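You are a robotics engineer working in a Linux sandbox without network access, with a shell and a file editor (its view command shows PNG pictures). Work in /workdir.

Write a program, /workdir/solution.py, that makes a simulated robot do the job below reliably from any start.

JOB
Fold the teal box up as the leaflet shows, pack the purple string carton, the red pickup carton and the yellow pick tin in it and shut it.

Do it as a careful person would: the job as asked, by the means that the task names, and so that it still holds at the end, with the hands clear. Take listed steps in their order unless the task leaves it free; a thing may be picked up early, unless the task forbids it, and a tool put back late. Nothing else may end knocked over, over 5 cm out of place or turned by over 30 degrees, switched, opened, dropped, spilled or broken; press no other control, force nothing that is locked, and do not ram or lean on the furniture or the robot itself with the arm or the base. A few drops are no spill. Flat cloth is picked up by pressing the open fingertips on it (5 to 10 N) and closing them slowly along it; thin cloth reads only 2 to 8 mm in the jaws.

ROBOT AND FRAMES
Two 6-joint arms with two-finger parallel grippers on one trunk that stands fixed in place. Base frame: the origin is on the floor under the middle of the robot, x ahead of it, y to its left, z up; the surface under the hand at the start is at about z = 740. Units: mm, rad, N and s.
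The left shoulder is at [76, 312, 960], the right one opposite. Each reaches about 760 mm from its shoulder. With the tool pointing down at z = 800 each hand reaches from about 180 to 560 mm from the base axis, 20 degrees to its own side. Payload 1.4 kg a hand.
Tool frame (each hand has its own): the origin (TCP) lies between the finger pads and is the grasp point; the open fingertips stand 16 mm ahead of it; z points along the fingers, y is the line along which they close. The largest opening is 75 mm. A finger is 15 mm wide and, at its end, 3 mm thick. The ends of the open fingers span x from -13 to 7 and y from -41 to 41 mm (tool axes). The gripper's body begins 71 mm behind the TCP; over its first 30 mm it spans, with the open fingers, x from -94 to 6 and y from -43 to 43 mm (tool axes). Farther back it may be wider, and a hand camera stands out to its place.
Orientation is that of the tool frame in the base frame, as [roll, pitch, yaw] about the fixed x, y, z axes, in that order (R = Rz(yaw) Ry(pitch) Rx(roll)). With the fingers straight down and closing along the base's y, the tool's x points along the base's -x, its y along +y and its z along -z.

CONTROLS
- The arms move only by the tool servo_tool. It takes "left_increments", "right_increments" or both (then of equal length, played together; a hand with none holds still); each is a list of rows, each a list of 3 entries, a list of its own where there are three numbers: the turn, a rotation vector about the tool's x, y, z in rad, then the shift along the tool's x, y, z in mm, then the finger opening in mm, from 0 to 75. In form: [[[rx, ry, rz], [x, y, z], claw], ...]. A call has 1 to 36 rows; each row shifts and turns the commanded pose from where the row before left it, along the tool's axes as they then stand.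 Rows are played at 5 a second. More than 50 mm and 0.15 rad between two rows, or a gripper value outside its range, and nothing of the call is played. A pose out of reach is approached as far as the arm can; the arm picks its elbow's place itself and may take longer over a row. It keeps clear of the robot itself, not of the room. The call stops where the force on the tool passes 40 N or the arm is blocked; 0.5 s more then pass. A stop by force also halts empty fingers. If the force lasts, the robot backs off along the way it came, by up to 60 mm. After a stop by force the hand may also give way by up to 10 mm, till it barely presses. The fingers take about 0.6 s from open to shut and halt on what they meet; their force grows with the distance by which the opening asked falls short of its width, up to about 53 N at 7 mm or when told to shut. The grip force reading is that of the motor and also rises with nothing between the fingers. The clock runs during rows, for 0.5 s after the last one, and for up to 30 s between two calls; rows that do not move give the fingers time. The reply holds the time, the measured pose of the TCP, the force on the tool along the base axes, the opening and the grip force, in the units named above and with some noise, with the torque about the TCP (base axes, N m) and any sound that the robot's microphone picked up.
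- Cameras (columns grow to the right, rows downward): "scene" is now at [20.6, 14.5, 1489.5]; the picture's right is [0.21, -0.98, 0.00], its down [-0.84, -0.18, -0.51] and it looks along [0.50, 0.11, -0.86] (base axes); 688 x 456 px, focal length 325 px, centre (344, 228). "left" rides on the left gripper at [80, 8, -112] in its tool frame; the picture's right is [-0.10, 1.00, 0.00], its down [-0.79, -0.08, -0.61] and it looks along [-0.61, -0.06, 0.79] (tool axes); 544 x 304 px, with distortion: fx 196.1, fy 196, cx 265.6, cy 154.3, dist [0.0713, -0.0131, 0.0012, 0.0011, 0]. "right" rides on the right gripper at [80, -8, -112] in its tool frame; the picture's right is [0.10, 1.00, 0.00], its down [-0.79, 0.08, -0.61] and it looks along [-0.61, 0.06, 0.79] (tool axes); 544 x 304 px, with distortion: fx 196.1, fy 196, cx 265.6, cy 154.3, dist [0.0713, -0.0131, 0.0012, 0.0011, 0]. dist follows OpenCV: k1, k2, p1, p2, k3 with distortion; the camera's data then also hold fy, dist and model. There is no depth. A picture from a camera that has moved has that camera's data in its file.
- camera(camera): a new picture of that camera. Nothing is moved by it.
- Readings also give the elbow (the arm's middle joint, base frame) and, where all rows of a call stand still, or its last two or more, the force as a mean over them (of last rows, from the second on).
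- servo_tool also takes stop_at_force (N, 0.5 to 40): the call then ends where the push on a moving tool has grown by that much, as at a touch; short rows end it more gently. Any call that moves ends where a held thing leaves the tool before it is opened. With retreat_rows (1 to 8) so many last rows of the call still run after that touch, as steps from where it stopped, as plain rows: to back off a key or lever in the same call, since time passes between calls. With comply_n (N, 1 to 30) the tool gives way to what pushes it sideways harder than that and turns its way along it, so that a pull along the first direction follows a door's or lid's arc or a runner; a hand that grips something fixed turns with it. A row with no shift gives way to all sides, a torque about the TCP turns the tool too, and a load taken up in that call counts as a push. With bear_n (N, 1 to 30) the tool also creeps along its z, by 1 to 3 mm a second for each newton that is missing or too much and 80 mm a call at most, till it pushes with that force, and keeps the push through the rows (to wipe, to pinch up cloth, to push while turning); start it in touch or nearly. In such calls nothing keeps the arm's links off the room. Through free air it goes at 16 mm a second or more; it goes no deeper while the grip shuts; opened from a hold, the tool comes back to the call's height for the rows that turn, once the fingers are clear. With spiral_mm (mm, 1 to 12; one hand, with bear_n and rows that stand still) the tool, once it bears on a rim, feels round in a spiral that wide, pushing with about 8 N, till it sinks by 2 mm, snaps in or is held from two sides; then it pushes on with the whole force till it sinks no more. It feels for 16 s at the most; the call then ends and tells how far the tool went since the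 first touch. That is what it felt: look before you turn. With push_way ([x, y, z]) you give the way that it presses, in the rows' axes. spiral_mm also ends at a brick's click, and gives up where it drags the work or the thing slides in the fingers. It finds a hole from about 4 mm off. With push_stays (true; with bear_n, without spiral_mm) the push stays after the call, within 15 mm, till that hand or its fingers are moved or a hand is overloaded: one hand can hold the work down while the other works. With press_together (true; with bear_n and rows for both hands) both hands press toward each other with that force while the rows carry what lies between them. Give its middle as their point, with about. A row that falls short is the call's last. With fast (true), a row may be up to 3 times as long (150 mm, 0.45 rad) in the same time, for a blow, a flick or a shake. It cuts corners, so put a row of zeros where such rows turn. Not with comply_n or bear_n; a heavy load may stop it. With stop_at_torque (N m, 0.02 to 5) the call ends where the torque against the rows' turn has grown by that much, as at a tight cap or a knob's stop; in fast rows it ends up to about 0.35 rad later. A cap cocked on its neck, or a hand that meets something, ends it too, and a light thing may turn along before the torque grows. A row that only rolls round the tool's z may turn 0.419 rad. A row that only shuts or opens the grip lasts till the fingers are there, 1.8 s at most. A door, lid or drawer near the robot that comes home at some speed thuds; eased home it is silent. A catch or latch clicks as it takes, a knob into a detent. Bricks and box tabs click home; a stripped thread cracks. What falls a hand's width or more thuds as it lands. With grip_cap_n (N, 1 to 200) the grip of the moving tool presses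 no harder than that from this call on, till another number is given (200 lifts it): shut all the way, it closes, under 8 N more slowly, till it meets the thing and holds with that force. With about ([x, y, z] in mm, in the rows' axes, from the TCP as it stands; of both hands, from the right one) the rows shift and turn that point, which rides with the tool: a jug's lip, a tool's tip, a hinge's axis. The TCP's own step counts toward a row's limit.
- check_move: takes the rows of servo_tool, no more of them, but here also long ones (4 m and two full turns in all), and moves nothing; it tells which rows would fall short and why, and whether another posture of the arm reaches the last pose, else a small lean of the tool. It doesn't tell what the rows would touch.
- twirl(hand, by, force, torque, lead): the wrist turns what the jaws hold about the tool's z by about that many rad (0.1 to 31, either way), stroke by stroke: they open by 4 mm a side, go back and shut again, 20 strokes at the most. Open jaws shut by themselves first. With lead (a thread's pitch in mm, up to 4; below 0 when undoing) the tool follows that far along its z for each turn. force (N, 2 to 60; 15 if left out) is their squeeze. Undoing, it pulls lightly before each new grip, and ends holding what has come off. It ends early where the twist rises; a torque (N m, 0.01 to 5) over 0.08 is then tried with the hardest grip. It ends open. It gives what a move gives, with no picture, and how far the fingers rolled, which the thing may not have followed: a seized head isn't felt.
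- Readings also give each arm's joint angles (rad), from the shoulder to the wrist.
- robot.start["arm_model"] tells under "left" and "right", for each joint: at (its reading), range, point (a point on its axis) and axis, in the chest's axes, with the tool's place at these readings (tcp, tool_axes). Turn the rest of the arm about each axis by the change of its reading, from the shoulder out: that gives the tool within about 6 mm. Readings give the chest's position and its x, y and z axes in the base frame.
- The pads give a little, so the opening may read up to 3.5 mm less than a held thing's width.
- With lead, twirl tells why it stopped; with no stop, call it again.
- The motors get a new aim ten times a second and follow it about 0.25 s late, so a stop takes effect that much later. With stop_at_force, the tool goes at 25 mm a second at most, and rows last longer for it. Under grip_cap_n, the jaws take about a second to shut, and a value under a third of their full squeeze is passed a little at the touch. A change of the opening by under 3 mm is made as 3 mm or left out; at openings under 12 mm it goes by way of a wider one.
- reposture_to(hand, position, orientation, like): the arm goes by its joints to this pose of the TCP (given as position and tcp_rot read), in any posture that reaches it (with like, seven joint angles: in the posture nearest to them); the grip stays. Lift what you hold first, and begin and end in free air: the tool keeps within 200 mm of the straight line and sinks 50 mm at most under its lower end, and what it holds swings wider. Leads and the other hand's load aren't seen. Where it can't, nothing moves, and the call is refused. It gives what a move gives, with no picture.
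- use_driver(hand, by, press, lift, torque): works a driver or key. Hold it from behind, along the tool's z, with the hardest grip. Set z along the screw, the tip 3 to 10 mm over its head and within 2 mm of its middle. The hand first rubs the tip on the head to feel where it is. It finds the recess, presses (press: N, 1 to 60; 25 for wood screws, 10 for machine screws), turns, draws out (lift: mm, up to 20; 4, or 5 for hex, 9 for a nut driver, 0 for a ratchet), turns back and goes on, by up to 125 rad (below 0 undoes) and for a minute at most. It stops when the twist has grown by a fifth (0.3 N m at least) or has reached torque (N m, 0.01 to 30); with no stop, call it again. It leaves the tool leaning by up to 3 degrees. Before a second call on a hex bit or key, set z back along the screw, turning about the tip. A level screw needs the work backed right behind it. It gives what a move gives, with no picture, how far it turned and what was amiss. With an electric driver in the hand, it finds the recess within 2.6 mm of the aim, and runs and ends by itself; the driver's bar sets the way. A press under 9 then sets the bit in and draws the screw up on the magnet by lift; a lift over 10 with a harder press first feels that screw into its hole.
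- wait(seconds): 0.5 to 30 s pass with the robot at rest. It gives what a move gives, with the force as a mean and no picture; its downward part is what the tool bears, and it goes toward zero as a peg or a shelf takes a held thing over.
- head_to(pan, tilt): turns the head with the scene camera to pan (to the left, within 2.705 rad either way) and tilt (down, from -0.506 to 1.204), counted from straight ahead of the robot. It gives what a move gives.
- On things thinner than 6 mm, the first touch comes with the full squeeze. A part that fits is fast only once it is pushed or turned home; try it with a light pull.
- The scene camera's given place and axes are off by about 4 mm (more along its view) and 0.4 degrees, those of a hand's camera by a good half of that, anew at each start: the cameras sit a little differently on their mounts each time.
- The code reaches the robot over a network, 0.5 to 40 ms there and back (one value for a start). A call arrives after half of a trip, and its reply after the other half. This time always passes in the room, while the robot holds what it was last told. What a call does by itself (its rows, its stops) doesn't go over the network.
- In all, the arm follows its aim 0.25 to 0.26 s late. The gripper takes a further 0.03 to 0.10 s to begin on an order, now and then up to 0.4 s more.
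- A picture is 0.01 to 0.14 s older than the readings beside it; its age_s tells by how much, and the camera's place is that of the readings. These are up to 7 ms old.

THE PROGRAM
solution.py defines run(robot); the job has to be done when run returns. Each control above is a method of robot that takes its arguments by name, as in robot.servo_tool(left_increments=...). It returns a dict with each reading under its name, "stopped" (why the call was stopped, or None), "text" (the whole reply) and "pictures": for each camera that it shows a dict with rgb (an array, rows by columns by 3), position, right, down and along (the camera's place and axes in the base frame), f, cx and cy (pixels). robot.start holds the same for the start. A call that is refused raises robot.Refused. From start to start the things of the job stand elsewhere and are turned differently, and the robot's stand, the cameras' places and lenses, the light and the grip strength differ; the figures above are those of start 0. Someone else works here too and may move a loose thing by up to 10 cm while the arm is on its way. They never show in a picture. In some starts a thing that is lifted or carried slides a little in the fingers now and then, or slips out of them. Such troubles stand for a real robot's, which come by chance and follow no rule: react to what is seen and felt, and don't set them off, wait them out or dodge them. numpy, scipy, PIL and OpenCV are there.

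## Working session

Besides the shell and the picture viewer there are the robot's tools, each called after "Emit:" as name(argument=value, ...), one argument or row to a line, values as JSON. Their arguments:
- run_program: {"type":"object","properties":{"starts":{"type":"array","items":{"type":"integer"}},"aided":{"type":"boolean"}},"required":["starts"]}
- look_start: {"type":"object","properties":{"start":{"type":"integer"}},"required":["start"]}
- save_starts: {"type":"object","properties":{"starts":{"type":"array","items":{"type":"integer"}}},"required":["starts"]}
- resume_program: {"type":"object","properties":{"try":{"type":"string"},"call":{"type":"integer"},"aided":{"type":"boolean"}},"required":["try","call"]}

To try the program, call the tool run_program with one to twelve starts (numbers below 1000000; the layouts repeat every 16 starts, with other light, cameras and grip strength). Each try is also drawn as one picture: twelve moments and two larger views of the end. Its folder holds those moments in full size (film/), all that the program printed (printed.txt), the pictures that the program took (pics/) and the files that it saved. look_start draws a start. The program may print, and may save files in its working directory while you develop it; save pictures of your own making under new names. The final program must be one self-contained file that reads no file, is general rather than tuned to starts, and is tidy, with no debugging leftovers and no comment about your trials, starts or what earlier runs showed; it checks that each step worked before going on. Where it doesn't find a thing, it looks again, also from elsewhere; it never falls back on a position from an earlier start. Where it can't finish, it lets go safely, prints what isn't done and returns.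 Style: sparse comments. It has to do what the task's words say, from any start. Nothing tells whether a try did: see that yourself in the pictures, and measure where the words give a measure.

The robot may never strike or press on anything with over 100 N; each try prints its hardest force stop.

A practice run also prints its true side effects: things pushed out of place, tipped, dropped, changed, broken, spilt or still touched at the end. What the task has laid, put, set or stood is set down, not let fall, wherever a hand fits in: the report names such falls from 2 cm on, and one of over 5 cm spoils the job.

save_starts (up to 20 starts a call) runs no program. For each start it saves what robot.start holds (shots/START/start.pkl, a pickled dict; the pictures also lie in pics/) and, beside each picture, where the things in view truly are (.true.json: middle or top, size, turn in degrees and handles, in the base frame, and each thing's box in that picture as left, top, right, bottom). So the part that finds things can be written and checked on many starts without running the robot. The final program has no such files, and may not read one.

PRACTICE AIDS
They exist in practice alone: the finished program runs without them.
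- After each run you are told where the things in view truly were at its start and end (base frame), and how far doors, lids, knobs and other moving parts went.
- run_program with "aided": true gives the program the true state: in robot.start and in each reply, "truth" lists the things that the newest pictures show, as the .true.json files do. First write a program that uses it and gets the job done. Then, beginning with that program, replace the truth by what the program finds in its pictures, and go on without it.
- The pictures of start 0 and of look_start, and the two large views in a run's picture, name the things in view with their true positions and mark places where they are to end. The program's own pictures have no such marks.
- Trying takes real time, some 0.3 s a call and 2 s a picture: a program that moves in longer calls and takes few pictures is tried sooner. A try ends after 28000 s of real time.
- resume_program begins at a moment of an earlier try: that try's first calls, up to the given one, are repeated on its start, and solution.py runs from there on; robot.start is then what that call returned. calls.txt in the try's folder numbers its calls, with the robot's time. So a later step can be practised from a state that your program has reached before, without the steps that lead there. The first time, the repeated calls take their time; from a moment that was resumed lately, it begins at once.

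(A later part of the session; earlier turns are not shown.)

```bash
cd /workdir; sed -n 1,420p src/e.py
```

```text
# ---------------------------------------------------------------- poses at the box

def on_panel(box, panel, x, y, way, hand, opening=0, aside=0):
    """Fingertips at a point of a panel, in its plane, pointing the given way; hand tells on which side the camera is."""
    Q = box.frame(panel)[1] @ Rz(way) @ np.array([[0, 0, 1], [hand, 0, 0], [0, hand, 0]])
    return tip(box.point(x, y, CARD / 2 + aside, panel), Q, opening)


def on_side(box, side, angle, r, lean, opening=0, aside=0):
    s = 1 if side == 'far side' else -1
    return on_panel(box.but({side: angle}), side, s * (101.5 + r), -20, 90 + s * (90 - lean), s, opening, aside)


def on_wall(box, x, z, opening=0, up=0):
    """Astride the folded front wall, from above; the left hand's place is at x < 0, where it has to lean more."""
    return altered(tip(box.point(x, 88.2, z), box.B @ Ry(-32 if x < 0 else -21) @ DOWN, opening), up)


def from_front(box, elevation, lean=21):
    """The left hand's turn for jaws that close across the front wall; the steeper it is, the more it leans sideways."""
    return box.B @ Rx(elevation - 90) @ Ry(-np.interp(elevation, (45, 88), (0, lean))) @ DOWN


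def poke(box, panel, x, y, azimuth, elevation, off=1, opening=0):
    """Shut fingertips at the outer face of a panel."""
    Q = Rz(azimuth - 90) @ Rx(90 - elevation) @ DOWN if azimuth > 0 else Rz(azimuth + 90) @ Rx(elevation - 90) @ DOWN
    return tip(box.point(x, y, -off, panel), box.B @ Q, opening)


def cradle(box, lid, flap, back=26, r=22, slack=0):
    """One fingertip on the lid and the other on the flap, so far from the crease between them."""
    bent = box.but({'back wall': 90, 'lid': lid, 'flap': flap})
    on_lid, on_flap = bent.point(10, back - 317, -slack, 'lid'), bent.point(10, -317 - r, -slack, 'flap')
    _, y, z = (on_lid - on_flap) @ box.B
    return tip(on_flap, from_front(box, min(88, np.degrees(np.arctan2(-y, z)))), np.hypot(y, z), 1)


def on_lid(box, up=0, opening=56, sink=0):
    """One fingertip on the shut lid and one on the front wall, which keeps the lid from sinking in farther."""
    return tip(box.point(10, 33, 58 + up - sink), from_front(box, 88 + sink, 21 + 1.5 * sink), opening, -1)


def backstop(box):
    return poke(box.but({'back wall': 90}), 'back wall', 10, -128, 75, 40)


def rolled(box, angle, x):
    return box.turned(box.point(x, 0, 0), rot(box.B[:, 1] * np.radians(angle)))


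def roll_of(box):
    return -np.degrees(np.arcsin(box.B[2, 0]))


# The flat blank turns about the centre of its friction as it slides.
CENTRE, GYRATION = (0, -73), 180
# Place and direction of pushes at its edge, and of a drag on that centre.
NUDGES = ([(s * x, y, -s, 0) for s in (1, -1) for x, y in ((153, 112), (155, -70), (142, -270))]
          + [(x, y, 0, -np.sign(y)) for x, y in ((126, 147.7), (-126, 147.7), (0, 203), (132, -147.7), (-132, -147.7))]
          + [(*CENTRE, 1, 0)])


def twist(nudge):
    x, y, u, v = nudge
    return V(u, v, np.degrees((x - CENTRE[0]) * v - (y - CENTRE[1]) * u) / GYRATION ** 2)


def nudged(box, nudge, length, n=5):
    u, v, turn = twist(nudge) * length / n
    way = [box]
    for _ in range(n):
        box = box.turned(box.point(*CENTRE), Rz(turn))
        box = box.but(o=box.o + box.B @ Rz(-turn / 2) @ V(u, v, 0))
        way.append(box)
    return way[1:]


def require(condition, otherwise):
    if not condition:
        raise Setback(otherwise)


class Job(Rig):
    def __init__(self, robot):
        super().__init__(robot)
        self.holding, self.skew, self.way_back = None, 0, None
        self.setbacks = self.setbacks_here = 0

    # ------------------------------------------------------------ getting ready

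    def survey(self):
        for arm in self.arms:
            self.park(arm)
        for pan in (-0.1, -0.5, 0.3):
            self.take(self.robot.head_to(pan=pan, tilt=1.05))
            view = self.view('scene')
            box = find_box(view, Box(np.zeros(3), np.eye(3)), range(-60, 61, 4))
            if trust([view], box) > 0.6:
                break
        else:
            raise Setback('the flat box is not to be seen')
        seen = fit([view], box.level(), spread_of(6, 6, 0.5, 1, 0))[0]
        self.box = seen.level()
        c, C = camera_pose(view.picture)
        view.pose = corrected(view.pose, seen, self.box)
        self.scene_error = C.T @ (view.pose[0] - c), C.T @ view.pose[1]
        self.near, self.leaflet = find_table(view, self.box)
        self.end = self.box.cloud()[:, 1].min()
        self.find_items(view)

    def calibrate(self, arm, count):
        """Learn the arm's errors from what its camera sees of the flat blank in varied postures."""
        box, known, rng = self.box, arm.sights, np.random.default_rng(self.setbacks + len(arm.sights))
        picture, rim, tried = self.robot.start['pictures'][arm.name], box.rim()[0][RIM_CUT], 0
        for _ in range(3000):
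            p = box.point(*rng.uniform((-100, -200, 80), (80, 140, 170)))
            pose = p, Rz(arm.azimuth(p)) @ Ry(rng.uniform(-40, 15)) @ Rx(rng.uniform(-30, 30)) @ Rz(rng.uniform(-100, 100)) @ DOWN, 0
            u = project(picture, (p + pose[1] @ arm.mount[0], pose[1] @ arm.mount[1]), rim)
            if ((u > 0) & (u < (544, 170))).all(1).mean() < 0.38 or self.room([{arm: [pose]}]) < ROOMY:
                continue
            self.travel(arm, pose, rest=3)
            view, tried = self.view(arm.name), tried + 1
            seen = sight(view, box)
            if seen:
                arm.learn(arm.sights + [(arm.posture_of(view.picture), *seen)])
            if len(arm.sights) == len(known) + count or tried == count + 4:
                break
        enough, sights, arm.sights = len(arm.sights) >= len(known) + count - 1, arm.sights, known
        self.park(arm)
        self.look()
        require(enough and np.linalg.norm((self.box.place - box.place) * (1, 1, 3)) < 4, 'the blank was not seen lying still')
        arm.sights = sights

    def lay_out(self):
        """Push the blank by its edges till its near side juts over the table's edge."""
        right, x = self.right, self.near + 124

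        def hold_room(box):
            return self.room(self.choose(self.hold_options(box))[1])

        def worth(y):
            box = self.box.placed(x, y, 0)
            room = min(self.box_room([box]), self.box_room([box.placed(x, y - 30, 0)]), hold_room(box))
            return min(room, 0.12) - 0.0008 * abs(y - self.box.o[1])
        for _ in range(12):
            goal = self.box.placed(x, max(self.box.o[1] + np.arange(-90, 91, 15), key=worth), 0)
            off = self.box.place - goal.place
            near = (abs(off + (3, 0, 0)) < (10, 16, 4.5)).all()
            if (abs(off) < (4, 8, 2)).all() or near and hold_room(self.box) > min(0.06, hold_room(goal) - 0.03):
                return
            way, (reach, press, push, end) = self.plan_nudge(goal)
            self.begin(reach)
            self.go(press, step=6)
            self.go(push, step=12)
            for _ in range(2):
                lag = (tip_of(end[right][0]) - tip_of(right.pose)) * (1, 1, 0)
                self.go({right: [(right.goal[0] + 0.9 * lag, *right.goal[1:])]})
            self.box = way[-1]
            self.go({right: [altered(right.pose, up=4), altered(right.pose, up=50)]}, rest=0)
            self.park(right)
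            self.look()
        raise Setback('the blank does not go where it is pushed')

    def plan_nudge(self, goal):
        """Split the blank's way to the goal into pushes, and plan the longest that the hand can make."""
        box, weights = self.box, V(1 / 3, 1 / 8, 1 / 1.5)
        turn = goal.place[2] - box.place[2]
        wanted = V(*((goal.point(*CENTRE) - box.point(*CENTRE)) @ box.B @ Rz(turn / 2))[:2], turn)
        for floor in (0.04, -0.03):
            nudges = list(NUDGES)
            while nudges:
                lengths = nnls(np.array([(*(twist(nudge) * weights), 0.015) for nudge in nudges]).T, V(*(wanted * weights), 0))[0]
                nudge, length = nudges.pop(lengths.argmax()), min(lengths.max(), 60)
                way = nudged(box, nudge, length)
                worth, plan = self.choose(self.nudge_options(nudge, way), floor=floor)
                gaps = np.array([(self.leaflet_gap(cloud), self.item_gap(cloud)) for cloud in (b.cloud() for b in [box] + way)])
                if plan and length > 3 and (gaps[1:] > np.minimum(0, gaps[0] - 2)).all():
                    return way, plan
        raise Setback('the blank cannot be pushed')

    def nudge_options(self, nudge, way):
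        right, (x, y, u, v) = self.right, nudge
        reach = [box.point(x - off * u, y - off * v)[0] - self.near for box, off in ((self.box, 14), (way[-1], 0))]
        if min(reach) < 8 and max(reach) > -10:
            return
        drag = (x, y) == CENTRE
        force = V(0, 0, -11 if drag else -2.5)
        for spin in ((90, -90) if u else (0,)):
            for lean in ((0, 15, 30, 40) if u <= 0 else (0, -15)):
                def pose(box, off=3, z=0):
                    Q = box.B @ Ry(-lean) @ Rz(spin) @ DOWN
                    p = box.point(x, y, z + CARD) if drag else box.point(x - off * u, y - off * v, z)
                    return tip(p - 7 * Q[:, 0] * bool(lean and v), Q)
                yield 0.001 * abs(lean - 10), [
                    {right: [pose(self.box, 12, 70), pose(self.box, 12, 12)]},
                    {right: [right.pushing(pose(self.box, 12), force)]},
                    {right: [right.pushing(pose(box), force) for box in [self.box] + way]}, {right: [pose(way[-1])]}]

    # ------------------------------------------------------------ holding and moving the box

    def hold_options(self, box):
        left, right = self.arms

        def under(y, z, opening=OPEN):
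            return tip(box.point(-10, y, z), box.B @ Rx(-40) @ DOWN, opening, 1)
        for yaw in (20, 50, 90, 105):
            for lean in ((0, 8) if yaw < 90 else (0, 10, 18, 26)):
                press = [tip(box.point(-145, -30, z), box.B @ Ry(lean) @ Rz(yaw) @ DOWN) for z in (45, 15, -3.5)]
                press[2] = right.pushing(press[2], V(0, 0, -3))
                yield 0.0005 * yaw + 0.002 * lean, [
                    {right: press[:2], left: [under(230, 110)]}, {right: press[2:]},
                    {left: [under(235, 50), under(212, 18), under(178, 2)]}, {right: press[1::-1]},
                    {left: [under(178 - 25 * t, 2, OPEN * (1 - t)) for t in shares(10)]}]

    def take_hold(self):
        """Tip the blank over the table's edge, so that the left hand gets a finger under the inner wall, and pinch that."""
        left, right = self.arms
        self.lay_out()
        reach, press, enter, release, pinch = self.choose(self.hold_options(self.box))[1]
        flat = self.box
        self.begin(reach)
        self.go(press, rest=2, step=2)
        for _ in range(4):
            self.box = max((flat.turned(V(self.near, 0, TABLE), Ry(-a)) for a in range(0, 36, 2)), key=partial(merit, [self.view('scene')]))
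            if roll_of(self.box) < -15:
                break
            self.go({right: [altered(right.goal, up=-3)]}, rest=2, step=2)
        tipped, self.box = roll_of(self.box) < -13, flat
        require(tipped, 'the blank does not tip')
        self.go(enter, rest=2, step=8)
        self.go({right: release[right][:1]}, rest=0, step=3)
        self.go(release, rest=0)
        self.go(pinch, rest=4)
        self.confirm_hold(flat.placed(*flat.point(0, -28)[:2], flat.place[2]))

    def take_hold_again(self):
        """Pin the base, and pinch the inner wall where it stands bent up from the table."""
        left, right = self.arms
        self.expect({'inner wall': (0, 18, 40)})
        self.look()
        box = self.box
        pin = self.pin(box)
        self.begin({right: pin[:2]}, rest=0)
        self.go({right: pin[2:]}, step=8)
        self.begin({left: [tip(box.point(-10, y, z), box.B @ Rx(-55) @ DOWN, 40, 1) for y, z in ((235, 60), (215, 3), (180, 3))]}, step=10)
        self.go({left: [tip(box.point(-10, 173, 14), box.B @ Rx(-40) @ DOWN)]}, rest=4, step=4)
        self.go({right: pin[1::-1]}, rest=0)
        self.confirm_hold(box)

    def confirm_hold(self, box):
        """Jaws that are wedged aslant on the inner wall shut flat once the hand nods into its plane."""
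        left, home = self.left, self.left.goal
        self.box = box.but({'wall top': 11, 'inner wall': 30})
        self.park(self.right)
        self.check_grip(left)
        for height in (24, 32, 40):
            if left.width > 4:
                self.go({left: [tip(V(*tip_of(home)[:2], TABLE + height), box.B @ Rx(-58) @ DOWN)]}, rest=3, step=10)
        self.go({left: [altered(home, up=TABLE + 12 - tip_of(home)[2])]}, rest=2, step=10)
        self.check_grip(left)
        self.holding, self.skew = 'inner wall', 0
        self.look()

    def look_aloft(self):
        """Measure the lifted blank, and how far it has twisted in the left hand's jaws."""
        self.look(lifted=True)
        self.skew = np.degrees(np.arcsin(self.box.B[:, 2] @ self.left.pose[1][:, 0]))

    def pin(self, box, y=-40):
        poses = [tip(box.point(22, y, z), box.B @ Rx(15) @ DOWN) for z in (100, 10, CARD)]
        return poses[:2] + [self.right.pushing(poses[2], V(0, 0, -14))]

    def check_grip(self, arm, layers=1):
        require(0.9 < arm.width < 11 if layers == 1 else 6 < arm.width < 12.5, f'the {arm.name} hand has missed the card')

    def hold_blank(self, elevation=50):
        """The left hand's pose on the inner wall for any pose of the box, to carry it or to pin it."""
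        if self.holding != 'inner wall' or self.left.width < 0.9:
            self.let_go(self.left)
            self.take_hold_again()
        x, y, z = (tip_of(self.left.pose) - self.box.o) @ self.box.B
        across = self.box.B.T @ self.left.pose[1][:, 0]
        Q = Rz(np.degrees(np.arctan2(-across[1], -across[0]))) @ Ry(self.skew) @ Rx(elevation - 90) @ DOWN
        return lambda box, press=0: self.left.pushing(tip(box.point(x, y, np.clip(z, 16, 30)), box.B @ Q), V(0, 0, -press))

    def hold_wall(self, arm, x, z):
        """Take the box by its front wall; return the hand's pose for any pose of the box."""
        if arm is self.right or self.holding != ('front wall', x, z) or arm.width < 6:
            if arm is self.left and self.holding:
                self.let_go(arm)
            self.begin({arm: [on_wall(self.box, x, 78, 34), on_wall(self.box, x, z, 34)]})
            self.go({arm: [on_wall(self.box, x, z)]}, rest=3)
            self.check_grip(arm, 2)
            if arm is self.left:
                self.holding = 'front wall', x, z
        return lambda box, press=0: on_wall(box, x, z, up=-press)

    def let_go(self, arm):
        if arm is self.left:
            self.holding = None
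        wider = 0 if arm.width < 0.9 else OPEN if 'front wall' in self.doubts else 22
        pose = altered(arm.pose, up=1, opening=min(OPEN, arm.width + wider))
        self.go({arm: [pose]}, rest=2, grip_cap_n=200)
        ways = [[{arm: [altered(pose, up, back)]}] for up, back in ((25, 85), (15, 60), (45, 45), (80, 0), (0, 55), (20, 15))]
        self.go(self.choose((0.03 * k, way) for k, way in enumerate(ways))[1][0], rest=0)

    def box_room(self, way):
        """The leeway of a box that slides this way: from the items, the leaflet, the trunk and the table's edges."""
        end = way[-1].cloud()
        clear = min((self.item_gap(box.cloud()) - 4) / 100 / t for box, t in zip(way, shares(len(way))))
        return min(ROOMY, clear, self.leaflet_gap(end) / 100, trunk_gap(end) / 100,
                   (end[:, 0].mean() - self.near + 5) / 300, (way[-1].point(0, -150)[1] - self.end) / 300)

    def spot(self, home, options, arm, carry):
        """The place near home where the next step has the most room, or None if the box may stay."""
        def cost(place):
            return abs(place - home) @ (0.0008, 0.0005, 0.003)

        def worth(place, price, best):
            way, floor = self.box.slid(place), best + price
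            room = self.box_room(way) if ROOMY > floor else floor
            if room > floor:
                room = min(room, self.room([{arm: [carry(box) for box in way[2:]]}], floor=floor))
            if room > floor:
                room = min(room, self.choose(options(way[-1]), {arm: carry(way[-1])} if arm is self.left else (), floor)[0])
            return room - price if room > floor else -9.0
        here = self.box.place
        best, choice = worth(here, cost(here) - 0.04, -9.0), None
        for steps in (product(range(-80, 81, 20), range(-150, 61, 30), range(-30, 31, 10)), product((-10, 0, 10), (-15, 0, 15), (-5, 0, 5))):
            for place in sorted(np.array(list(steps)) + (home if choice is None else choice), key=cost):
                value = worth(place, cost(place), best)
                if value > best:
                    best, choice = value, place
        return choice

    def arrange(self, home, options, carry, arm=None):
        """Slide the box to a good place for the next step, pin it there, and plan that step."""
        arm = arm or self.left
        place = self.spot(V(*home), options, arm, carry)
        if place is not None:
            if arm is self.left:
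                self.park(self.right)
            for lead in (0, 1):
                way = [self.box] + self.box.slid(place + lead * (place - self.box.place))
                self.go({arm: [carry(box) for box in way] + [carry(way[-1]), carry(way[-1], 6)]}, rest=2, step=14)
                self.box = self.box.placed(*place)
                self.look()
                if np.linalg.norm((place - self.box.place) * (1, 1, 2)) < 7:
                    break
        elif self.holding:
            self.go({arm: [carry(self.box, 6)]})
        return self.choose(options(self.box), {arm: arm.pose} if arm is self.left else ())[1]

    def bend(self, plan, seconds, angles):
        """Pinch a panel with the right hand, hold it bent beyond its angle till the crease has set, and let it back."""
        reach, pinch, fold, leave = plan
        self.begin(reach)
        self.expect({crease: (low, self.box.angles[crease], high) for crease, (low, _, high) in angles.items()})
        self.go(pinch, rest=3)
        self.check_grip(self.right)
        self.expect(angles)
        self.go(fold, rest=2)
        self.wait(seconds)
        self.check_grip(self.right)
        self.go(leave, rest=2)
        self.look('right', faith=12)

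    # ------------------------------------------------------------ sides and ears

    def side_options(self, side, carry, flat):
        """Roll the blank about its other edge or the table's, so that the right hand can get round this side."""
        far = side == 'far side'
        for roll in ((-38, -44) if far else (15, 20)):
            box = rolled(flat, roll, max(self.near - flat.o[0], -142) if far else 150)
            for cost, plan in self.pinch_options(side, carry, box):
                yield cost + 0.005 * (abs(roll) - (38 if far else 15)), [{self.left: [carry(box, 1)]}] + plan

    def pinch_options(self, side, carry, box):
        s, right = 1 if side == 'far side' else -1, self.right
        edge = box.point(155 * s, 0, panel=side)
        for bend in ((28, 34, 40) if s > 0 else (34, 40, 46)):
            below = 53.5 * sin(bend - box.angles[side]) + 12
            wide = min(OPEN, below + 22)
            for lean in (25, 35, 15):
                def pose(t):
                    return on_side(box, side, bend, 17, lean, wide * t, (wide / 2 - below) * t)

                def above(back, steeper):
                    p, Q, opening = altered(pose(1), back=back)
                    turn = rot(box.B[:, 1] * np.radians(-s * steeper))
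                    return edge + turn @ (p - edge), turn @ Q, opening
                yield 0.006 * (bend - (28 if s > 0 else 34)) + 0.002 * abs(lean - 27), [
                    {right: [above(65, 20), above(40, 15), above(20, 6), pose(1)]}, {right: [pose(1 - t) for t in shares(5)]},
                    self.lowering(side, carry, box.but({side: bend}), 20, lean),
                    *self.first_fold(side, self.lowered(side, box), 20, lean)]

    def lowered(self, side, box):
        return box.placed(max(box.o[0] + (25 if side == 'far side' else -15), self.near + 25), *box.place[1:])

    def lowering(self, side, carry, box, r, lean):
        flat = self.lowered(side, box)
        way = [box.but((), *blend((box.o, box.B, 0), (flat.o, flat.B, 0), t)[:2]) for t in shares(6)]
        angles = box.angles[side] + (90 - box.angles[side]) * shares(6)
        return {self.left: [carry(b, 2) for b in way], self.right: [on_side(b, side, a, r, lean) for b, a in zip(way, angles)]}

    def first_fold(self, side, box, r, lean):
        return [{self.right: [altered(on_side(box, side, a, r, lean), up=-6) for a in (95, 105, 115, 126)]},
                {self.right: [on_side(box, side, a, r, lean) for a in (115, 100, 85)] + [on_side(box, side, 80, d, lean, 60) for d in (r, 90)]}]

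    def raise_side(self, side):
        left, right = self.arms
        if self.box.angles[side] > 52:
            return
        carry = self.hold_blank()
        home = V(365 if side == 'far side' else 425, -165, 0)
        place = self.spot(home, partial(self.side_options, side, carry), left, carry)
        way = [self.box] + self.box.slid(self.box.place if place is None else place)
        roll = self.choose(self.side_options(side, carry, way[-1]))[1][0][left][0]
```

```bash
cd /workdir; sed -n 420,740p src/e.py
```

```text
        roll = self.choose(self.side_options(side, carry, way[-1]))[1][0][left][0]
        self.park(right)
        self.go({left: [carry(box) for box in way] + [roll]}, rest=2, step=12)
        held = carry(way[-1], 1)
        self.box = way[-1].but(o=roll[0] + roll[1] @ held[1].T @ (way[-1].o - held[0]), B=roll[1] @ held[1].T @ way[-1].B)
        self.look_aloft()
        reach, pinch = self.choose(self.pinch_options(side, self.hold_blank(), self.box), {left: left.pose})[1][:2]
        self.begin(reach)
        self.expect({side: (0, 32, 50)})
        self.go(pinch, rest=4)
        self.check_grip(right)
        self.look_aloft()
        o, B = self.box.frame(side)
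        r, lean = abs((tip_of(right.pose) - o) @ B[:, 0]) - 101.5, np.degrees(np.arcsin(right.goal[1][:, 2] @ B[:, 1]))
        self.go(self.lowering(side, self.hold_blank(), self.box, r, lean), rest=2)
        self.box = self.lowered(side, self.box)
        self.expect({side: (30, 68, 95)})
        fold, leave = self.first_fold(side, self.box, r, lean)
        self.go(fold, rest=5)
        self.go(leave, rest=2)
        self.look('right')
        require(self.box.angles[side] > 52, f'the {side} has not come up')

    def overbend_options(self, side, box):
        right = self.right
        for top in (150, 146):
            for lean in ((15, 25, 5) if side == 'far side' else (35, 25, 42)):
                def pose(angle, opening=0, r=14):
                    return on_side(box, side, angle, r, lean, opening)
                yield 0.02 * (150 - top) + 0.001 * abs(lean - (15 if side == 'far side' else 35)), [
                    {right: [pose(80, 54, 90), pose(80, 54)]}, {right: [pose(80)]},
                    {right: [altered(pose(a), up=-6) for a in np.linspace(85, top, 8)]},
                    {right: [pose(a) for a in (140, 125, 110, 100, 90)] + [pose(90, 50), pose(90, 50, 95)]}]

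    def set_side(self, side):
        plan = self.arrange((390, -185, 0) if side == 'far side' else (365, -165, 0), partial(self.overbend_options, side), self.hold_blank())
        ears = {side.replace('side', ear): (-27, -14, 3) for ear in ('front ear', 'back ear')}
        self.bend(plan, 10, {side: (55, 87, 100), **ears})
        require(self.box.angles[side] > 81, f'the {side} springs back too far')

    def ear_options(self, ear, box):
        right, side = self.right, ear.split()[0] + ' side'
        s, end = 1 if 'far' in ear else -1, 1 if 'front' in ear else -1
        start = max(box.angles[ear], 12)
        # At the far ears the sloping edge of the finger faces the side wall, so it has to keep off the crease.
        for r in (41, 37, 33):
            for lean in ((-14, -7, 0) if s > 0 else (0, 10, -10)):
                def pose(angle, opening=0, back=0):
                    bent = box.but({side: 87, ear: angle})
                    return altered(on_panel(bent, ear, 142 if s > 0 else -138, end * (88.2 + r), 90 + s * (90 - end * lean), -end, opening), back=back)
                shift = pose(box.angles[ear])[0] - pose(start)[0]
                yield 0.006 * (41 - r) + 0.002 * abs(lean + 14 * (s > 0)), [
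                    {right: [(p + shift, Q, w) for p, Q, w in (pose(start, 55, 45), pose(start, 55))]}, {right: [pose(start)]},
                    {right: [pose(a) for a in np.linspace(start, 150, 10)[1:]]},
                    {right: [pose(a) for a in (135, 120, 105, 90)] + [pose(90, 40), pose(90, 40, 45)]}]

    def fold_ear(self, ear):
        if self.box.angles[ear] < 70:
            carry = self.hold_blank(33 if ear == 'far front ear' else 50)
            self.bend(self.arrange((392, -230, 0), partial(self.ear_options, ear), carry), 5, {ear: (-20, 85, 105)})
            require(self.box.angles[ear] >= 70, f'the {ear} is not folded in')

    # ------------------------------------------------------------ front wall

    def front_wall_options(self, box):
        for lean in (21, 29):
            hand = partial(from_front, box, lean=lean)
            yield 0.005 * (lean - 21), self.front_wall_plan(box, hand) + self.seating_plan(box, hand)

    def front_wall_plan(self, box, hand):
        left, right = self.arms
        pin = self.pin(box)

        def lower_finger(y, z, elevation, opening, inward=0, down=0):
            return left.pushing(tip(box.point(0, y, z), hand(elevation), opening, 1), box.B @ V(0, -inward, -down), 1)

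        def behind(angle, r, elevation, opening, force=0, off=0):
            wall = box.but({'front wall': angle})
            pose = tip(wall.point(0, 91.5 + r, -off, 'front wall'), hand(elevation), opening, 1)
            return left.pushing(pose, wall.frame('front wall')[1][:, 2] * force, 1)

        def astride(bend, inward, down, z, off=0):
            top = np.interp(bend, (50, 100, 180), (48, 78, 88))
            wall = box.but({'front wall': 90, 'wall top': top, 'inner wall': bend - top})
            outer = wall.point(0, 90 + z, 0, 'front wall')
            span = (outer - wall.point(0, 179.4, -off, 'inner wall')) @ box.B
            pose = tip(outer, hand(np.clip(np.degrees(np.arctan2(span[1], -span[2])), 33, 88)), np.linalg.norm(span), 1)
            return left.pushing(pose, box.B @ V(0, -inward, -down))

        def deep(z, width, down=0, opening=None):
            return altered(left.pushing(tip(box.point(-5, 90.5, z), hand(86), width, 1), V(0, 0, -down)), opening=opening)
        return [
            {right: pin[:2]}, {right: pin[2:]},
            {left: [lower_finger(165, 22, 35, 17), lower_finger(137, 8, 35, 17, 1.5)]}, {left: [lower_finger(138, 8, 35, 0, 1, 1)]},
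            {left: [lower_finger(y, 3, elevation, 0, 0, 9) for y, elevation in ((141, 40), (145, 55), (145, 70), (145, 88))]},
            {left: [behind(angle, 56, 88, 0, force) for angle, force in ((3, 0), (15, 3), (30, 5), (45, 6), (62, 6))]},
            {left: [behind(35, 56, 84, 0), behind(35, 57, 82, 30, off=8), lower_finger(160, 20, 60, OPEN)]},
            {left: [lower_finger(165, 9, 36, OPEN), lower_finger(134, 10, 33, OPEN)],
             right: [right.pushing(tip(box.point(22, -40, CARD), pin[0][1]), box.B @ V(0, 3, -15))]},
            {left: [behind(a, 44, 33, OPEN, np.interp(a, (25, 60, 88, 90), (0, 5.5, 8.5, 10))) for a in (25, 35, 45, 55, 65, 72, 80, 88, 90)]},
            {left: [astride(*a) for a in ((55, 10, 0, 45, 6), (75, 9, 4, 41), (95, 8, 8, 35), (115, 7, 10, 30),
                                          (130, 6, 10, 28), (145, 5, 10, 27), (160, 4, 9, 26))]},
            {left: [deep(22, 22, 6), deep(14, 26, 6), deep(14, 26, 2), deep(10, 30, 3), deep(7, 30, 7), deep(7, 30), deep(8, 22), deep(8, 14), deep(8, 9, opening=0)]},
            {left: [deep(9, 9, opening=24)], right: pin[1::-1]}]

    def seating_plan(self, box, hand):
        def pose(z, opening=0):
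            return tip(box.point(-5, 88.2, z), hand(88), opening)
        return [{self.left: moves} for moves in ([pose(21, 24)], [pose(21)], [self.left.pushing(pose(13), V(0, 0, -17))],
                                                 [pose(13)], [pose(13, 30)], [on_wall(box, -10, 72, 30)])]

    def seat_tabs(self, plan):
        """A light grip that slides down the folded wall draws the tabs into the mouths of their slots."""
        astride, shut, slide, ease, release, leave = plan
        self.go(astride)
        self.go(shut, rest=4)
        self.check_grip(self.left, 2)
        self.bear(slide, rest=3, step=8, grip_cap_n=9)
        self.go(ease, step=12)
        self.go(release, rest=2, grip_cap_n=200)
        self.go(leave, rest=0)
        for arm in self.arms:
            self.park(arm)
        self.look()

    def seat_tabs_again(self):
        self.travel(self.left, on_wall(self.box, -10, 72, 30))
        self.seat_tabs(self.choose((0, self.seating_plan(self.box, partial(from_front, self.box, lean=lean))) for lean in (21, 29))[1])

    def doubt_front_wall(self):
        self.doubts['front wall'] = 10, 64

    def fold_front_wall(self):
        left, right = self.arms
        if self.box.angles['front wall'] > 80:
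            return self.seat_tabs_again()
        creased = self.box.angles['wall top'] > 20
        plan = self.choose(self.front_wall_options(self.box))[1] if creased else self.arrange((392, -230, 0), self.front_wall_options, self.hold_blank())
        reach, pin, deepen, pinch, bend, lift, release, under, raise_up, roll_over, squeeze, unpin, *seating = plan
        self.begin(reach, rest=0)
        self.go(pin, step=6)
        if creased:
            self.travel(left, altered(under[left][0], back=55))
        else:
            self.holding = None
            self.go({left: [left.pose, altered(left.pose, up=3, opening=17)] + deepen[left]}, step=10)
            self.go(pinch, rest=3)
            self.check_grip(left)
            self.bear(bend, rest=2)
            self.doubt_front_wall()
            self.wait(6)
            self.bear(lift, rest=2)
            self.go(release)
        self.doubt_front_wall()
        self.bear(under)
        self.bear(raise_up, rest=2, step=15)
        for pose in roll_over[left] + squeeze[left]:
            self.bear({left: [pose]}, rest=2, step=12)
        self.check_grip(left, 2)
        self.box = self.box.but({**ROLLED, **{k: 89 for k in CREASES if 'side' in k or 'front ear' in k}})
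        self.go({left: unpin[left]}, rest=2)
        self.go(unpin, rest=0)
        self.park(right)
        self.seat_tabs(seating)
        require(self.box.angles['front wall'] > 80, 'the front wall has sprung open')

    def lock_options(self, box):
        left = self.left
        for x in (-10, -40):
            for azimuth in (0, 25, -20):
                Q = box.B @ Rz(azimuth) @ Rx(-60) @ DOWN
                pose = box.point(x, 84.5, 57) - 6 * Q[:, 1], Q, 0
                yield 0.001 * abs(x) + 0.002 * abs(azimuth), [
                    {left: [altered(pose, up=30), altered(pose, up=4)]},
                    {left: [left.pushing(pose, V(0, 0, -force)) for force in (0, 4, 8, 12, 16 if self.setbacks_here % 2 else 19)]}]

    def lock_front_wall(self):
        """Press the wall's top with the flank of a finger till the tabs click into the base."""
        left = self.left
        if self.setbacks_here:
            self.fold_front_wall()
        reach, press = self.choose(self.lock_options(self.box))[1]
        self.begin(reach, step=10)
        self.bear(press, rest=5, step=8)
        self.go({left: press[left][::-1] + reach[left][::-1]}, step=12)
        self.park(left)
        self.doubt_front_wall()
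        self.look()
        require(self.clicks >= 2 and self.box.angles['front wall'] > 80, 'the tabs have not clicked home')

    # ------------------------------------------------------------ back wall, wings and flap

    def pitch_options(self, box):
        hinge = box.point(0, -91.5)
        way = [on_wall(box.turned(hinge, rot(box.B[:, 0] * np.radians(a))), 10, 22, up=-8) for a in (10, 20, 35, 50, 65, 76, 84)]
        yield 0, [{self.right: way}, {self.right: way[-2::-1] + [on_wall(box, 10, 22)]},
                  {self.right: [on_wall(box, 10, 22, 40), on_wall(box, 10, 75, 40)]}]

    def break_back_wall(self):
        """Tip the tray back onto its back wall, since lifting the lid would bend only the lid's crease."""
        if self.box.angles['back wall'] > 18:
            return
        pitch, lower, leave = self.arrange((440, -160, -15), self.pitch_options, self.hold_wall(self.right, 10, 21), self.right)
        self.expect({'back wall': (0, 30, 55)})
        self.go(pitch, rest=2)
        self.wait(4)
        self.go(lower)
        self.go(leave, rest=0)
        self.park(self.right)
        self.look()
        require(self.box.angles['back wall'] > 18, 'the back wall has not bent')

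    def back_wall_options(self, box):
        right, start = self.right, box.angles['back wall']
        for azimuth in (62, 50, 75):
            def pose(back, lid, r, elevation, off=3):
                return poke(box.but({'back wall': back, 'lid': lid}), 'lid', -30, -r, azimuth, elevation, off)
            way = [pose(*a) for a in ((start + 5, 0, 290, 20), (48, 0, 255, 23), (62, 0, 225, 25), (75, 0, 205, 25), (90, 2, 205, 25))]
            over = [pose(*a) for a in ((90, 8, 240, 30), (90, 20, 270, 35), (90, 37, 280, 45))]
            yield 0.001 * abs(azimuth - 62), [
                {right: [pose(start, 0, 390, 20, 45), pose(start, 0, 300, 20, 35)]}, {right: way}, {right: over},
                {right: over[-2::-1] + way[:1:-1] + [pose(42, 10, 260, 22, 25), pose(42, 10, 380, 22, 45)]}]

    def raise_back_wall(self):
        reach, lift, over, leave = self.arrange((445, -160, -15), self.back_wall_options, self.hold_wall(self.left, -25, 17))
        self.begin(reach)
        self.expect({'back wall': (20, 40, 65), 'lid': (0, 12, 35)})
        self.go(lift)
        self.wait(2)
        self.go(over)
        self.wait(6)
        self.go(leave)
        self.park(self.right)
        self.look()
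        require(self.box.angles['back wall'] + self.box.angles['lid'] > 40, 'the back wall has not come up')

    def wing_options(self, wing, box):
        right, s = self.right, 1 if wing == 'far wing' else -1
        start, low = max(box.angles[wing], 8), box.angles['lid']
        for high in ((50, 36) if s > 0 else (30, 40, 20)):
            for lean in (15, 8, 0):
                def pose(angle, lid, opening=0, back=0):
                    return altered(on_panel(box.but({wing: angle, 'lid': lid}), wing, s * 129.8, -281.6, 90 + s * lean, s, opening), back=back)
                rest = max(low, 0.5 * high)
                yield 0.003 * (15 - lean), [
                    {right: [pose(start, low, 60, 45), pose(start, low, 60)]}, {right: [pose(start, low)]},
                    {right: [pose(start + (156 - start) * t, low + (high - low) * min(1, 1.5 * t)) for t in shares(10)]},
                    {right: [pose(140, high), pose(125, high), pose(106, (high + rest) / 2), pose(90, rest), pose(90, rest, 40), pose(90, rest, 40, 45)]}]

    def fold_wing(self, wing):
        plan = self.arrange((430, -135, -55), partial(self.wing_options, wing), self.hold_wall(self.left, -25, 17))
        back = self.box.angles['back wall']
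        self.bend(plan, 8, {wing: (0, 90, 110), 'back wall': (back - 12, back - 1, back + 9), 'lid': (6, 21, 36)})
        require(self.box.angles[wing] > 81, f'the {wing} springs back too far')

    def flap_options(self, box):
        right = self.right
        back, lid, start = box.angles['back wall'], box.angles['lid'], box.angles['flap'] + 5
        for lean in (30, 15):
            for x in (10, 40):
                def pose(angle, t, opening=0, off=0):
                    sink = t * (back + lid - 15) / 2
                    bent = box.but({'back wall': back - sink, 'lid': lid - sink, 'flap': angle})
                    return altered(on_panel(bent, 'flap', x, -344, 90 - lean, 1, opening), back=off)
                yield 0.001 * (30 - lean), [
                    {right: [pose(start, 0, 65, 50), pose(start, 0, 65)]}, {right: [pose(start, 0)]},
                    {right: [pose(start + (120 - start) * t, t) for t in shares(10)]},
                    {right: [pose(96, 0.8), pose(72, 0.4), pose(70, 0.15), pose(70, 0.15, 50), pose(70, 0.15, 50, 45)]}]

    def fold_flap(self):
        plan = self.arrange((420, -140, -10), self.flap_options, self.hold_wall(self.left, -25, 17))
        self.bend(plan, 6, {'flap': (-10, 67, 90), 'back wall': (0, 8, 45), 'lid': (0, 20, 36)})
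        require(self.box.angles['flap'] > 52, 'the flap springs back too far')

    # ------------------------------------------------------------ packing

    def set_for_packing(self):
        self.park(self.right)
        self.arrange((405, -120, -20), self.slot_options, self.hold_wall(self.left, -25, 17))
        self.let_go(self.left)

    def slot_options(self, box):
        yield 0, [{self.left: [tip(box.point(*slot, z), box.B @ Ry(-30 if slot[0] > 0 else -35) @ DOWN, 60) for _, slot in ITEMS.values() for z in (10, 78)]}]

    def pack_options(self, name, place):
        left, box, (length, width, _, _), slot = self.left, self.box, *ITEMS[name]
        azimuth, heading, source = left.azimuth(place), box.place[2], V(*place[:2], TABLE + 7)
        top = source - 25 * Rz(azimuth)[:, 0] + V(0, 0, 72)
        for turn, size in ((0, width), (180, width), (90, length), (270, length))[:4 if length < OPEN - 10 else 2]:
            yaw, wide = azimuth + (place[2] + turn - azimuth + 180) % 360 - 180, min(OPEN, size + 22)
            for lean in ((30, 25) if slot[0] > 0 else (30, 25, 35, 40, 45)):
                # The more the fingers lean, the farther they have to stay from the near side.
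                target = box.point(max(slot[0], lean - 88), slot[1], CARD + 7)
                over = target + V(0, 0, 68)
                for roll in (0, -10, 10, -20, 20):
                    def pose(p, t, opening=0):
                        return tip(p, Rz(yaw + (heading - yaw) * t) @ Rx(roll * (1 - t)) @ Ry(-lean) @ DOWN, opening)
                    yield 0.004 * abs(lean - 28) + 0.008 * abs(roll) + 0.05 * (size == length), [
                        {left: [pose(top - V(0, 0, 10), 0, wide), pose(source + V(0, 0, 28), 0, wide), pose(source, 0, wide)]},
                        {left: [pose(source + V(0, 0, 28), 0)] + [pose(top + (over - top) * t, t) for t in np.linspace(0, 1, 5)]},
                        {left: [pose(target + V(0, 0, 25), 1), pose(target, 1)]},
                        {left: [pose(target, 1, size + 10), pose(over, 1, size + 10)]}]

    def transfer(self, name, plan):
        """Grasp an item, carry it and set it down."""
        left, (reach, carry, lower, leave) = self.left, plan
        size = leave[left][0][2] - 10
        self.begin(reach, rest=2, step=20)
        self.go({left: [altered(left.goal, opening=0)]}, rest=4, grip_cap_n=20)
        require(size - 6 < left.width < size + 5, f'the {name} is not in the jaws')
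        self.way_back = [altered(pose, opening=0) for pose in reach[left]]
        for move, step in ((carry, 30), (lower, 15)):
            self.go(move, 2, step, despite=())
            require(left.width > size - 6, f'the {name} has slipped out')
        self.way_back = None
        self.go({left: leave[left][:1]}, rest=3, grip_cap_n=200)
        self.go(leave, rest=0)
        self.park(left)

    def pack(self, name):
        if self.setbacks_here > 2 and self.check_in(name):
```

```bash
cd /workdir; sed -n 740,1029p src/e.py
```

```text
        if self.setbacks_here > 2 and self.check_in(name):
            return
        left, place = self.left, self.lay_ready(name)
        for other in list(ITEMS)[:list(ITEMS).index(name)] if self.setbacks_here else ():
            if not self.check_in(other):
                self.pack(other)
                place = self.lay_ready(name)
        self.items.pop(name, None)
        self.travel(left, self.choose(self.pack_options(name, place))[1][0][left][0], rest=3)
        seen = find_item(self.view('left'), name, around(place, 90), box=self.box)
        require(seen is not None and np.linalg.norm(seen[:2] - place[:2]) < 20, f'the {name} is not where it was')
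        self.transfer(name, self.choose(self.pack_options(name, seen))[1])
        require(self.check_in(name), f'the {name} does not lie well inside')

    def check_in(self, name):
        """Whether the item lies flat in the box, clear of the other slots and of where the wings and the flap go."""
        self.packed.pop(name, None)
        view = self.look()[0]
        self.items.pop(name, None)
        others = {other: self.packed.get(other, V(*slot, 0)) for other, (_, slot) in ITEMS.items() if other != name}
        for closely in (False, True):
            place = place_of(name, self.examine(name)) if closely else find_item(view, name, around(self.box.o, 150), TABLE + CARD, self.box)
            if place is not None:
                place = (place - self.box.place) @ self.box.B
                bulk = bulk_of(name, lying(name, place, CARD))
                if (abs(bulk[:, :2] + (0, 8)) < (95, 80)).all() and all(gap_to(k, lying(k, p, CARD), bulk) > 2 for k, p in others.items()):
                    self.packed[name] = place
                    return True
        return False

    # ------------------------------------------------------------ items that lie badly

    def crowding(self, balls):
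        """How far the balls are from the box and the items."""
        box = self.box
        local = np.c_[(balls[:, :3] - box.o) @ box.B, balls[:, 3]]
        walls = np.maximum(distance(abs(local[:, :3]) - (103, 93, 57)), -distance(abs(local[:, :3] + (0, 2.5, 0)) - (100, 84, 1000)))
        lid = box.cloud()
        return min((walls - balls[:, 3]).min(), gap(balls, lid[(lid[:, :3] - box.o) @ box.B[:, 1] < -140]), self.item_gap(balls),
                   *(gap_to(name, lying(name, place, CARD), local) for name, place in self.packed.items()))

    def is_handy(self, name, place):
        return (place is not None and gap(bulk_of(name, lying(name, place)), self.box.cloud()) > 22
                and self.room(self.choose(self.pack_options(name, place))[1]) > 0)

    def lay_ready(self, name):
        """Have the item lie flat on the table where it is easy to grasp, and return its place."""
        left, drags = self.left, 0
        for turn in range(7):
            self.park(left)
            view = self.look()[0]
            self.items.pop(name, None)
            place = find_item(view, name, self.table, box=self.box)
            if self.is_handy(name, place) and (turn or self.setbacks_here < 2):
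                return place
            stance, spot = self.examine(name), bare_spot(view, self.near)
            if self.is_handy(name, place_of(name, stance)):
                return place_of(name, stance)
            worth, (reach, release) = self.choose(self.grasp_options(name, stance))
            if worth > 0.02 - 0.05 * drags:
                self.transfer(name, [reach, *self.choose(self.put_down_options(name, stance, release[left][0], spot))[1]])
            else:
                self.drag(name, stance, spot)
                drags += 1
        raise Setback(f'the {name} cannot be laid ready')

    def drag(self, name, stance, spot):
        right, pin = self.right, self.pin(self.box, -118)
        pinned = (abs((stance[0] - self.box.o) @ self.box.B) < 110).all()
        reach, stroke, leave = self.choose(self.drag_options(name, stance, spot), {right: pin[1]} if pinned else ())[1]
        if pinned:
            self.begin({right: pin[:2]}, rest=0, step=15)
            self.go({right: pin[2:]}, step=6)
        self.begin(reach, step=15)
        self.go(stroke, step=8)
        self.go(leave, rest=0)
        if pinned:
            self.go({right: pin[1::-1]}, rest=0)
            self.park(right)

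    def examine(self, name):
        """The item's stance, from what all the cameras see of it."""
        for pan in (-0.1, 0.3, -0.5):
            self.take(self.robot.head_to(pan=pan, tilt=1.05))
            views = [self.view('scene')]
            middle = glimpse(views[0], name, self.table)
            if middle is not None:
                break
        self.take(self.robot.head_to(pan=-0.1, tilt=1.05))
        middle = self.box.point(0, 0, 20) if middle is None else middle
        for arm, other in (self.arms[::-1], self.arms):
            worth, plan = self.choose(self.hover_options(arm, middle), {other: other.pose})
            if worth > -0.12:
                self.travel(arm, plan[0][arm][0], rest=3)
                views.append(self.view(arm.name))
                self.park(arm)
        stance = find_stance(views, name, middle, self.box)
        require(stance, f'the {name} is not to be seen')
        return stance

    def hover_options(self, arm, point):
        for lean, yaw in product((0, 12, 25, 38, 50), (-70, -45, -20, 5)):
            pose = altered(tip(point, Rz(arm.azimuth(point) + (yaw + 15 * self.setbacks_here) * arm.side) @ Ry(-lean) @ DOWN, OPEN), back=110)
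            yield 0.003 * lean + 0.001 * abs(yaw + 45) + 0.01 * max(0, 25 - self.crowding(arm.swept([pose]))), [{arm: [pose]}]

    def grasp_options(self, name, stance):
        left, (c, R) = self.left, stance
        for size, across in zip(np.tile(size_of(name), 2), [*R.T, *-R.T]):
            if size < OPEN - 10 and abs(across[2]) < 0.72:
                down = (across * across[2] - V(0, 0, 1)) / np.sqrt(1 - across[2] ** 2)
                frame = np.c_[np.cross(across, down), across, down]
                for lean, spare, shift in product((30, 15, 45), (20, 9), (0, -12, 12)):
                    wide = min(OPEN, size + spare)
                    depth = min(6, (TABLE + CARD + 6 + wide / 2 * abs(across[2]) - c[2] - shift * frame[2, 0]) / down[2])
                    way = [tip(c + frame @ V(shift, 0, depth - back), frame @ Ry(-lean), wide) for back in (80, 50, 35, 20, 10, 0)]
                    cost = 0.02 * max(0, 3 - self.crowding(left.swept(way))) + 0.002 * abs(lean - 30) + 0.003 * abs(shift) + 0.004 * (20 - spare)
                    yield cost + 0.04 * (size != size_of(name)[1]), [{left: way}, {left: [altered(way[-1], opening=size + 10)]}]

    def put_down_options(self, name, stance, grasp, spot):
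        """Set a grasped item on the table as level as the hand can; from 45 degrees it settles flat by itself."""
        left, (p, Q, opening) = self.left, grasp
        held, up = (np.vstack([corners_of(name, stance), tip_of(grasp, 1), tip_of(grasp, -1)]) - p) @ Q, Q.T @ stance[1][:, 2]
        lifted = p + V(0, 0, 75), Q, 0
        for roll, lean, yaw in product((0, -45, 45), range(0, 61, 10), (0, -40, 40, -80, 80)):
            T = Rz(left.azimuth(spot) + yaw) @ Rx(roll) @ Ry(-lean) @ DOWN
            end = spot - V(0, 0, (held @ T[2]).min()), T, 0
            yield 0.008 * np.degrees(np.arccos(min(1, abs(T[2] @ up)))) + 0.001 * abs(yaw), [
                {left: [(p + V(0, 0, 30), Q, 0)] + [blend(lifted, altered(end, up=80), t) for t in np.linspace(0, 1, 5)]},
                {left: [altered(end, up=25), end]}, {left: [altered(end, up, back, opening) for up, back in ((0, 0), (3, 45), (45, 55))]}]

    def drag_options(self, name, stance, spot):
        """Press a fingertip on the item and draw it to where it has more room."""
        left, (c, R), bulk = self.left, stance, bulk_of(name, stance)
        top, touching = c + V(0, 0, (size_of(name) / 2 / (abs(R[2]) + 1e-6)).min()), min(0, self.crowding(bulk))

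        def worth(way):
            gaps = [self.crowding(bulk + V(*way * t, 0)) for t in shares(5)]
            return min(gaps[-1], 30) + 20 * min(0, min(gaps) - touching + 1) - 0.1 * np.linalg.norm(c + way - spot)
        way = max((length * way for way in WAYS for length in (20, 35, 60, 100)), key=worth)
        for lean, spin in product((10, 20, 30, 45, 56, 64), (0, 90, -90)):
            Q = Rz(left.azimuth(c)) @ Ry(-lean) @ Rz(spin) @ DOWN
            stroke = [tip(top + way * t, Q) for t in (0, 0.2, 0.6, 1)]
            pulls = [V(0, 0, -3.5) + pull * way / np.linalg.norm(way) for pull in (0, 2.5, 3, 3)]
            yield 0.001 * lean + 0.01 * max(0, 3 - self.crowding(left.swept(stroke))), [
                {left: [altered(stroke[0], up) for up in (60, 10)]}, {left: list(map(left.pushing, stroke, pulls))},
                {left: [altered(stroke[-1], up) for up in (3, 60)]}]

    # ------------------------------------------------------------ shutting

    def shut_options(self, box):
        left, right = self.arms
        start, low, flap = (box.angles[k] for k in ('back wall', 'lid', 'flap'))
        # A lid that has been down before is pushed near its crease, or its wings land on the ears.
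        r, force, held = (283, 0, 90) if low < 36 else (168, 4, max(start, 105 - low))
        buffer = left.pushing(poke(box, 'front wall', -25, 116, -90, 42, 0), box.B @ V(0, -0.6 * force, 0))
        for azimuth in (50, 62, 40):
            def lifting(back, lid, r, elevation, off=2, force=0):
                pose = poke(box.but({'back wall': back, 'lid': lid}), 'lid', -20, -r, azimuth, elevation, off)
                return right.pushing(pose, box.B @ V(0, 1, -0.3) * force)
            over = [lifting(90, low + (62 - low) * t, r + (243 - r) * t, 25 + 22 * t, force=force * (1 - t)) for t in np.linspace(0, 1, 5)]
            yield 0.001 * abs(azimuth - 50), [
                {right: [lifting(start, low, r + 67, 20, 20), lifting(start, low, r - 3, 20, 16)]},
                {right: [lifting(start + (held - start) * t, low, r, 20 + 5 * t) for t in np.linspace(0, 1, 7)]},
                {left: [on_wall(box, -25, 30, 30)]},
                {left: [on_wall(box, -25, 74, 30), altered(buffer, up=50, back=45, opening=30), altered(buffer, back=25), buffer]},
                {right: over}, {left: [altered(buffer, up=30, back=60)]},
                {left: [altered(cradle(box, 60, flap, slack=8), back=45), cradle(box, 62, flap, slack=5), cradle(box, 66, flap + 5)]},
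                {right: [altered(over[-1], back=50), altered(backstop(box), back=70), backstop(box)]},
                self.tucking(box, 0), {right: [backstop(box), altered(backstop(box), back=60)]}]

    def tucking(self, box, extra):
        """Bend the flap in while the lid is still high, and open the jaws once its edge is down behind the wall."""
        way = ((63, box.angles['flap'] + 3, 31, 0), (64, 90, 32, 3), (65, 110, 32, 5.5), (71, 110, 32, 5.5), (76, 108, 31, 5.5), (80, 104, 27, 5))
        poses = [(cradle(box, lid, flap, 48, r), V(0, -force * (1 + extra), (60 - lid) / 10)) for lid, flap, r, force in way]
        poses.append((on_lid(box, 8, 64), V(0, -1, -3)))
        return {self.left: [self.left.pushing(pose, box.B @ force) for pose, force in poses],
                self.right: [self.right.pushing(backstop(box), box.B @ V(0, -0.7 * force[1], 0)) for _, force in poses]}

    def shut(self):
        if self.box.angles['back wall'] + self.box.angles['lid'] < 150:
            self.tuck_flap()
        else:
            self.travel(self.left, on_lid(self.box, 60))
            self.press_lid()
        for arm in self.arms:
            self.park(arm)
        self.expect({'back wall': (0, 89, 93), 'lid': (6, 90, 96)})
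        view, place = self.look()[0], self.box.place
        require(self.box.angles['back wall'] + self.box.angles['lid'] > 176, 'the lid stands ajar')
        require(all(find_item(view, name, around(place, 110)) is None for name in ITEMS), 'the lid does not cover the items')

    def tuck_flap(self):
        self.box = self.box.but({'flap': 68})
        plan = self.arrange((425, -130, -3), self.shut_options, self.hold_wall(self.left, -25, 30))
        reach, lift, release, brace, over, away, touch, back_up, _, leave = plan
        self.begin(reach)
        self.expect({'back wall': (0, 89, 93), 'lid': (6, 90, 96)})
        self.go(lift)
        self.holding = None
        self.go(release, rest=3)
        self.go(brace)
        self.go(over, step=20)
        self.go(away, rest=0)
        self.box = self.box.but({'lid': 60})
        self.begin(touch, rest=2)
        self.go(back_up, rest=2)
        for extra in (0, 0.2, 0.4):
            self.bear(self.tucking(self.box, extra), rest=2, step=6)
            if self.press_lid():
                break
        else:
            raise Setback('the flap has not gone in')
        self.box = self.box.but({'lid': 90, 'flap': 88})
        self.go(leave, rest=0)

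    def press_lid(self):
        """Press the lid home, and tell whether it went down."""
        left, home = self.left, on_lid(self.box, sink=4.5)
        self.bear({left: [left.pushing(home, V(0, 0, -force)) for force in (3, 8 + 2 * self.setbacks_here)]}, rest=5, step=5)
        down = tip_of(left.pose, -1)[2] < TABLE + 70
        self.go({left: [home, altered(home, up=50)]}, rest=0, step=15)
        return down

    # ------------------------------------------------------------ the whole job

    def steps(self):
        yield 'find the box', self.survey
        yield 'calibrate the right arm', partial(self.calibrate, self.right, 6)
        yield 'lay the blank out', self.lay_out
        yield 'calibrate the right arm', partial(self.calibrate, self.right, 3)
        yield 'calibrate the left arm', partial(self.calibrate, self.left, 8)
        yield 'take hold of the blank', self.take_hold
        for side in ('near side', 'far side'):
            yield f'raise the {side}', partial(self.raise_side, side)
            yield f'set the {side} upright', partial(self.set_side, side)
        for ear in ('near front ear', 'far front ear', 'far back ear', 'near back ear'):
            yield f'fold the {ear} in', partial(self.fold_ear, ear)
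        yield 'fold the front wall', self.fold_front_wall
        yield 'lock the front wall', self.lock_front_wall
        yield 'bend the back wall', self.break_back_wall
        yield 'raise the back wall', self.raise_back_wall
        for wing in ('far wing', 'near wing'):
            yield f'fold the {wing} in', partial(self.fold_wing, wing)
        yield 'fold the flap in', self.fold_flap
        yield 'set the box ready', self.set_for_packing
        for name in ITEMS:
            yield f'pack the {name}', partial(self.pack, name)
        yield 'shut the lid', self.shut

    def recover(self):
        """Put back what is carried, take the hands off, but for a sound hold on the box, and look afresh."""
        way_back, self.way_back = self.way_back, None
        if way_back and self.left.width > 12:
            self.go({self.left: [altered(self.left.pose, up=way_back[0][0][2] + 10 - self.left.pose[0][2], opening=0)] + way_back}, rest=2, step=20)
        for arm in (self.right, self.left):
            if not arm.parked and (arm is self.right or not self.holding or arm.width < 0.9 or arm.astray):
                self.let_go(arm)
            if arm is self.right or not self.holding:
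                self.park(arm)
        if self.box:
            if self.holding == 'inner wall':
                self.look_aloft()
                self.go({self.left: [self.hold_blank()(self.box.level(), 6)]}, rest=2, step=12)
            self.box = self.box.level()
            self.look()

    def attempt(self, step):
        """Try a step a few times; return what went wrong last, or None."""
        trouble = None
        for self.setbacks_here in range(5):
            try:
                if trouble:
                    self.recover()
                return step()
            except (Setback, self.robot.Refused) as setback:
                trouble = str(setback)
                self.setbacks += 1
        return trouble


def run(robot):
    job = Job(robot)
    steps = list(job.steps())
    for k, (_, step) in enumerate(steps):
        trouble = job.attempt(step)
        if trouble:
            job.holding = None
            job.attempt(job.recover)
            print(f'Stopped, because {trouble}. Not done:', '; '.join(what for what, _ in steps[k:]))
            return
```

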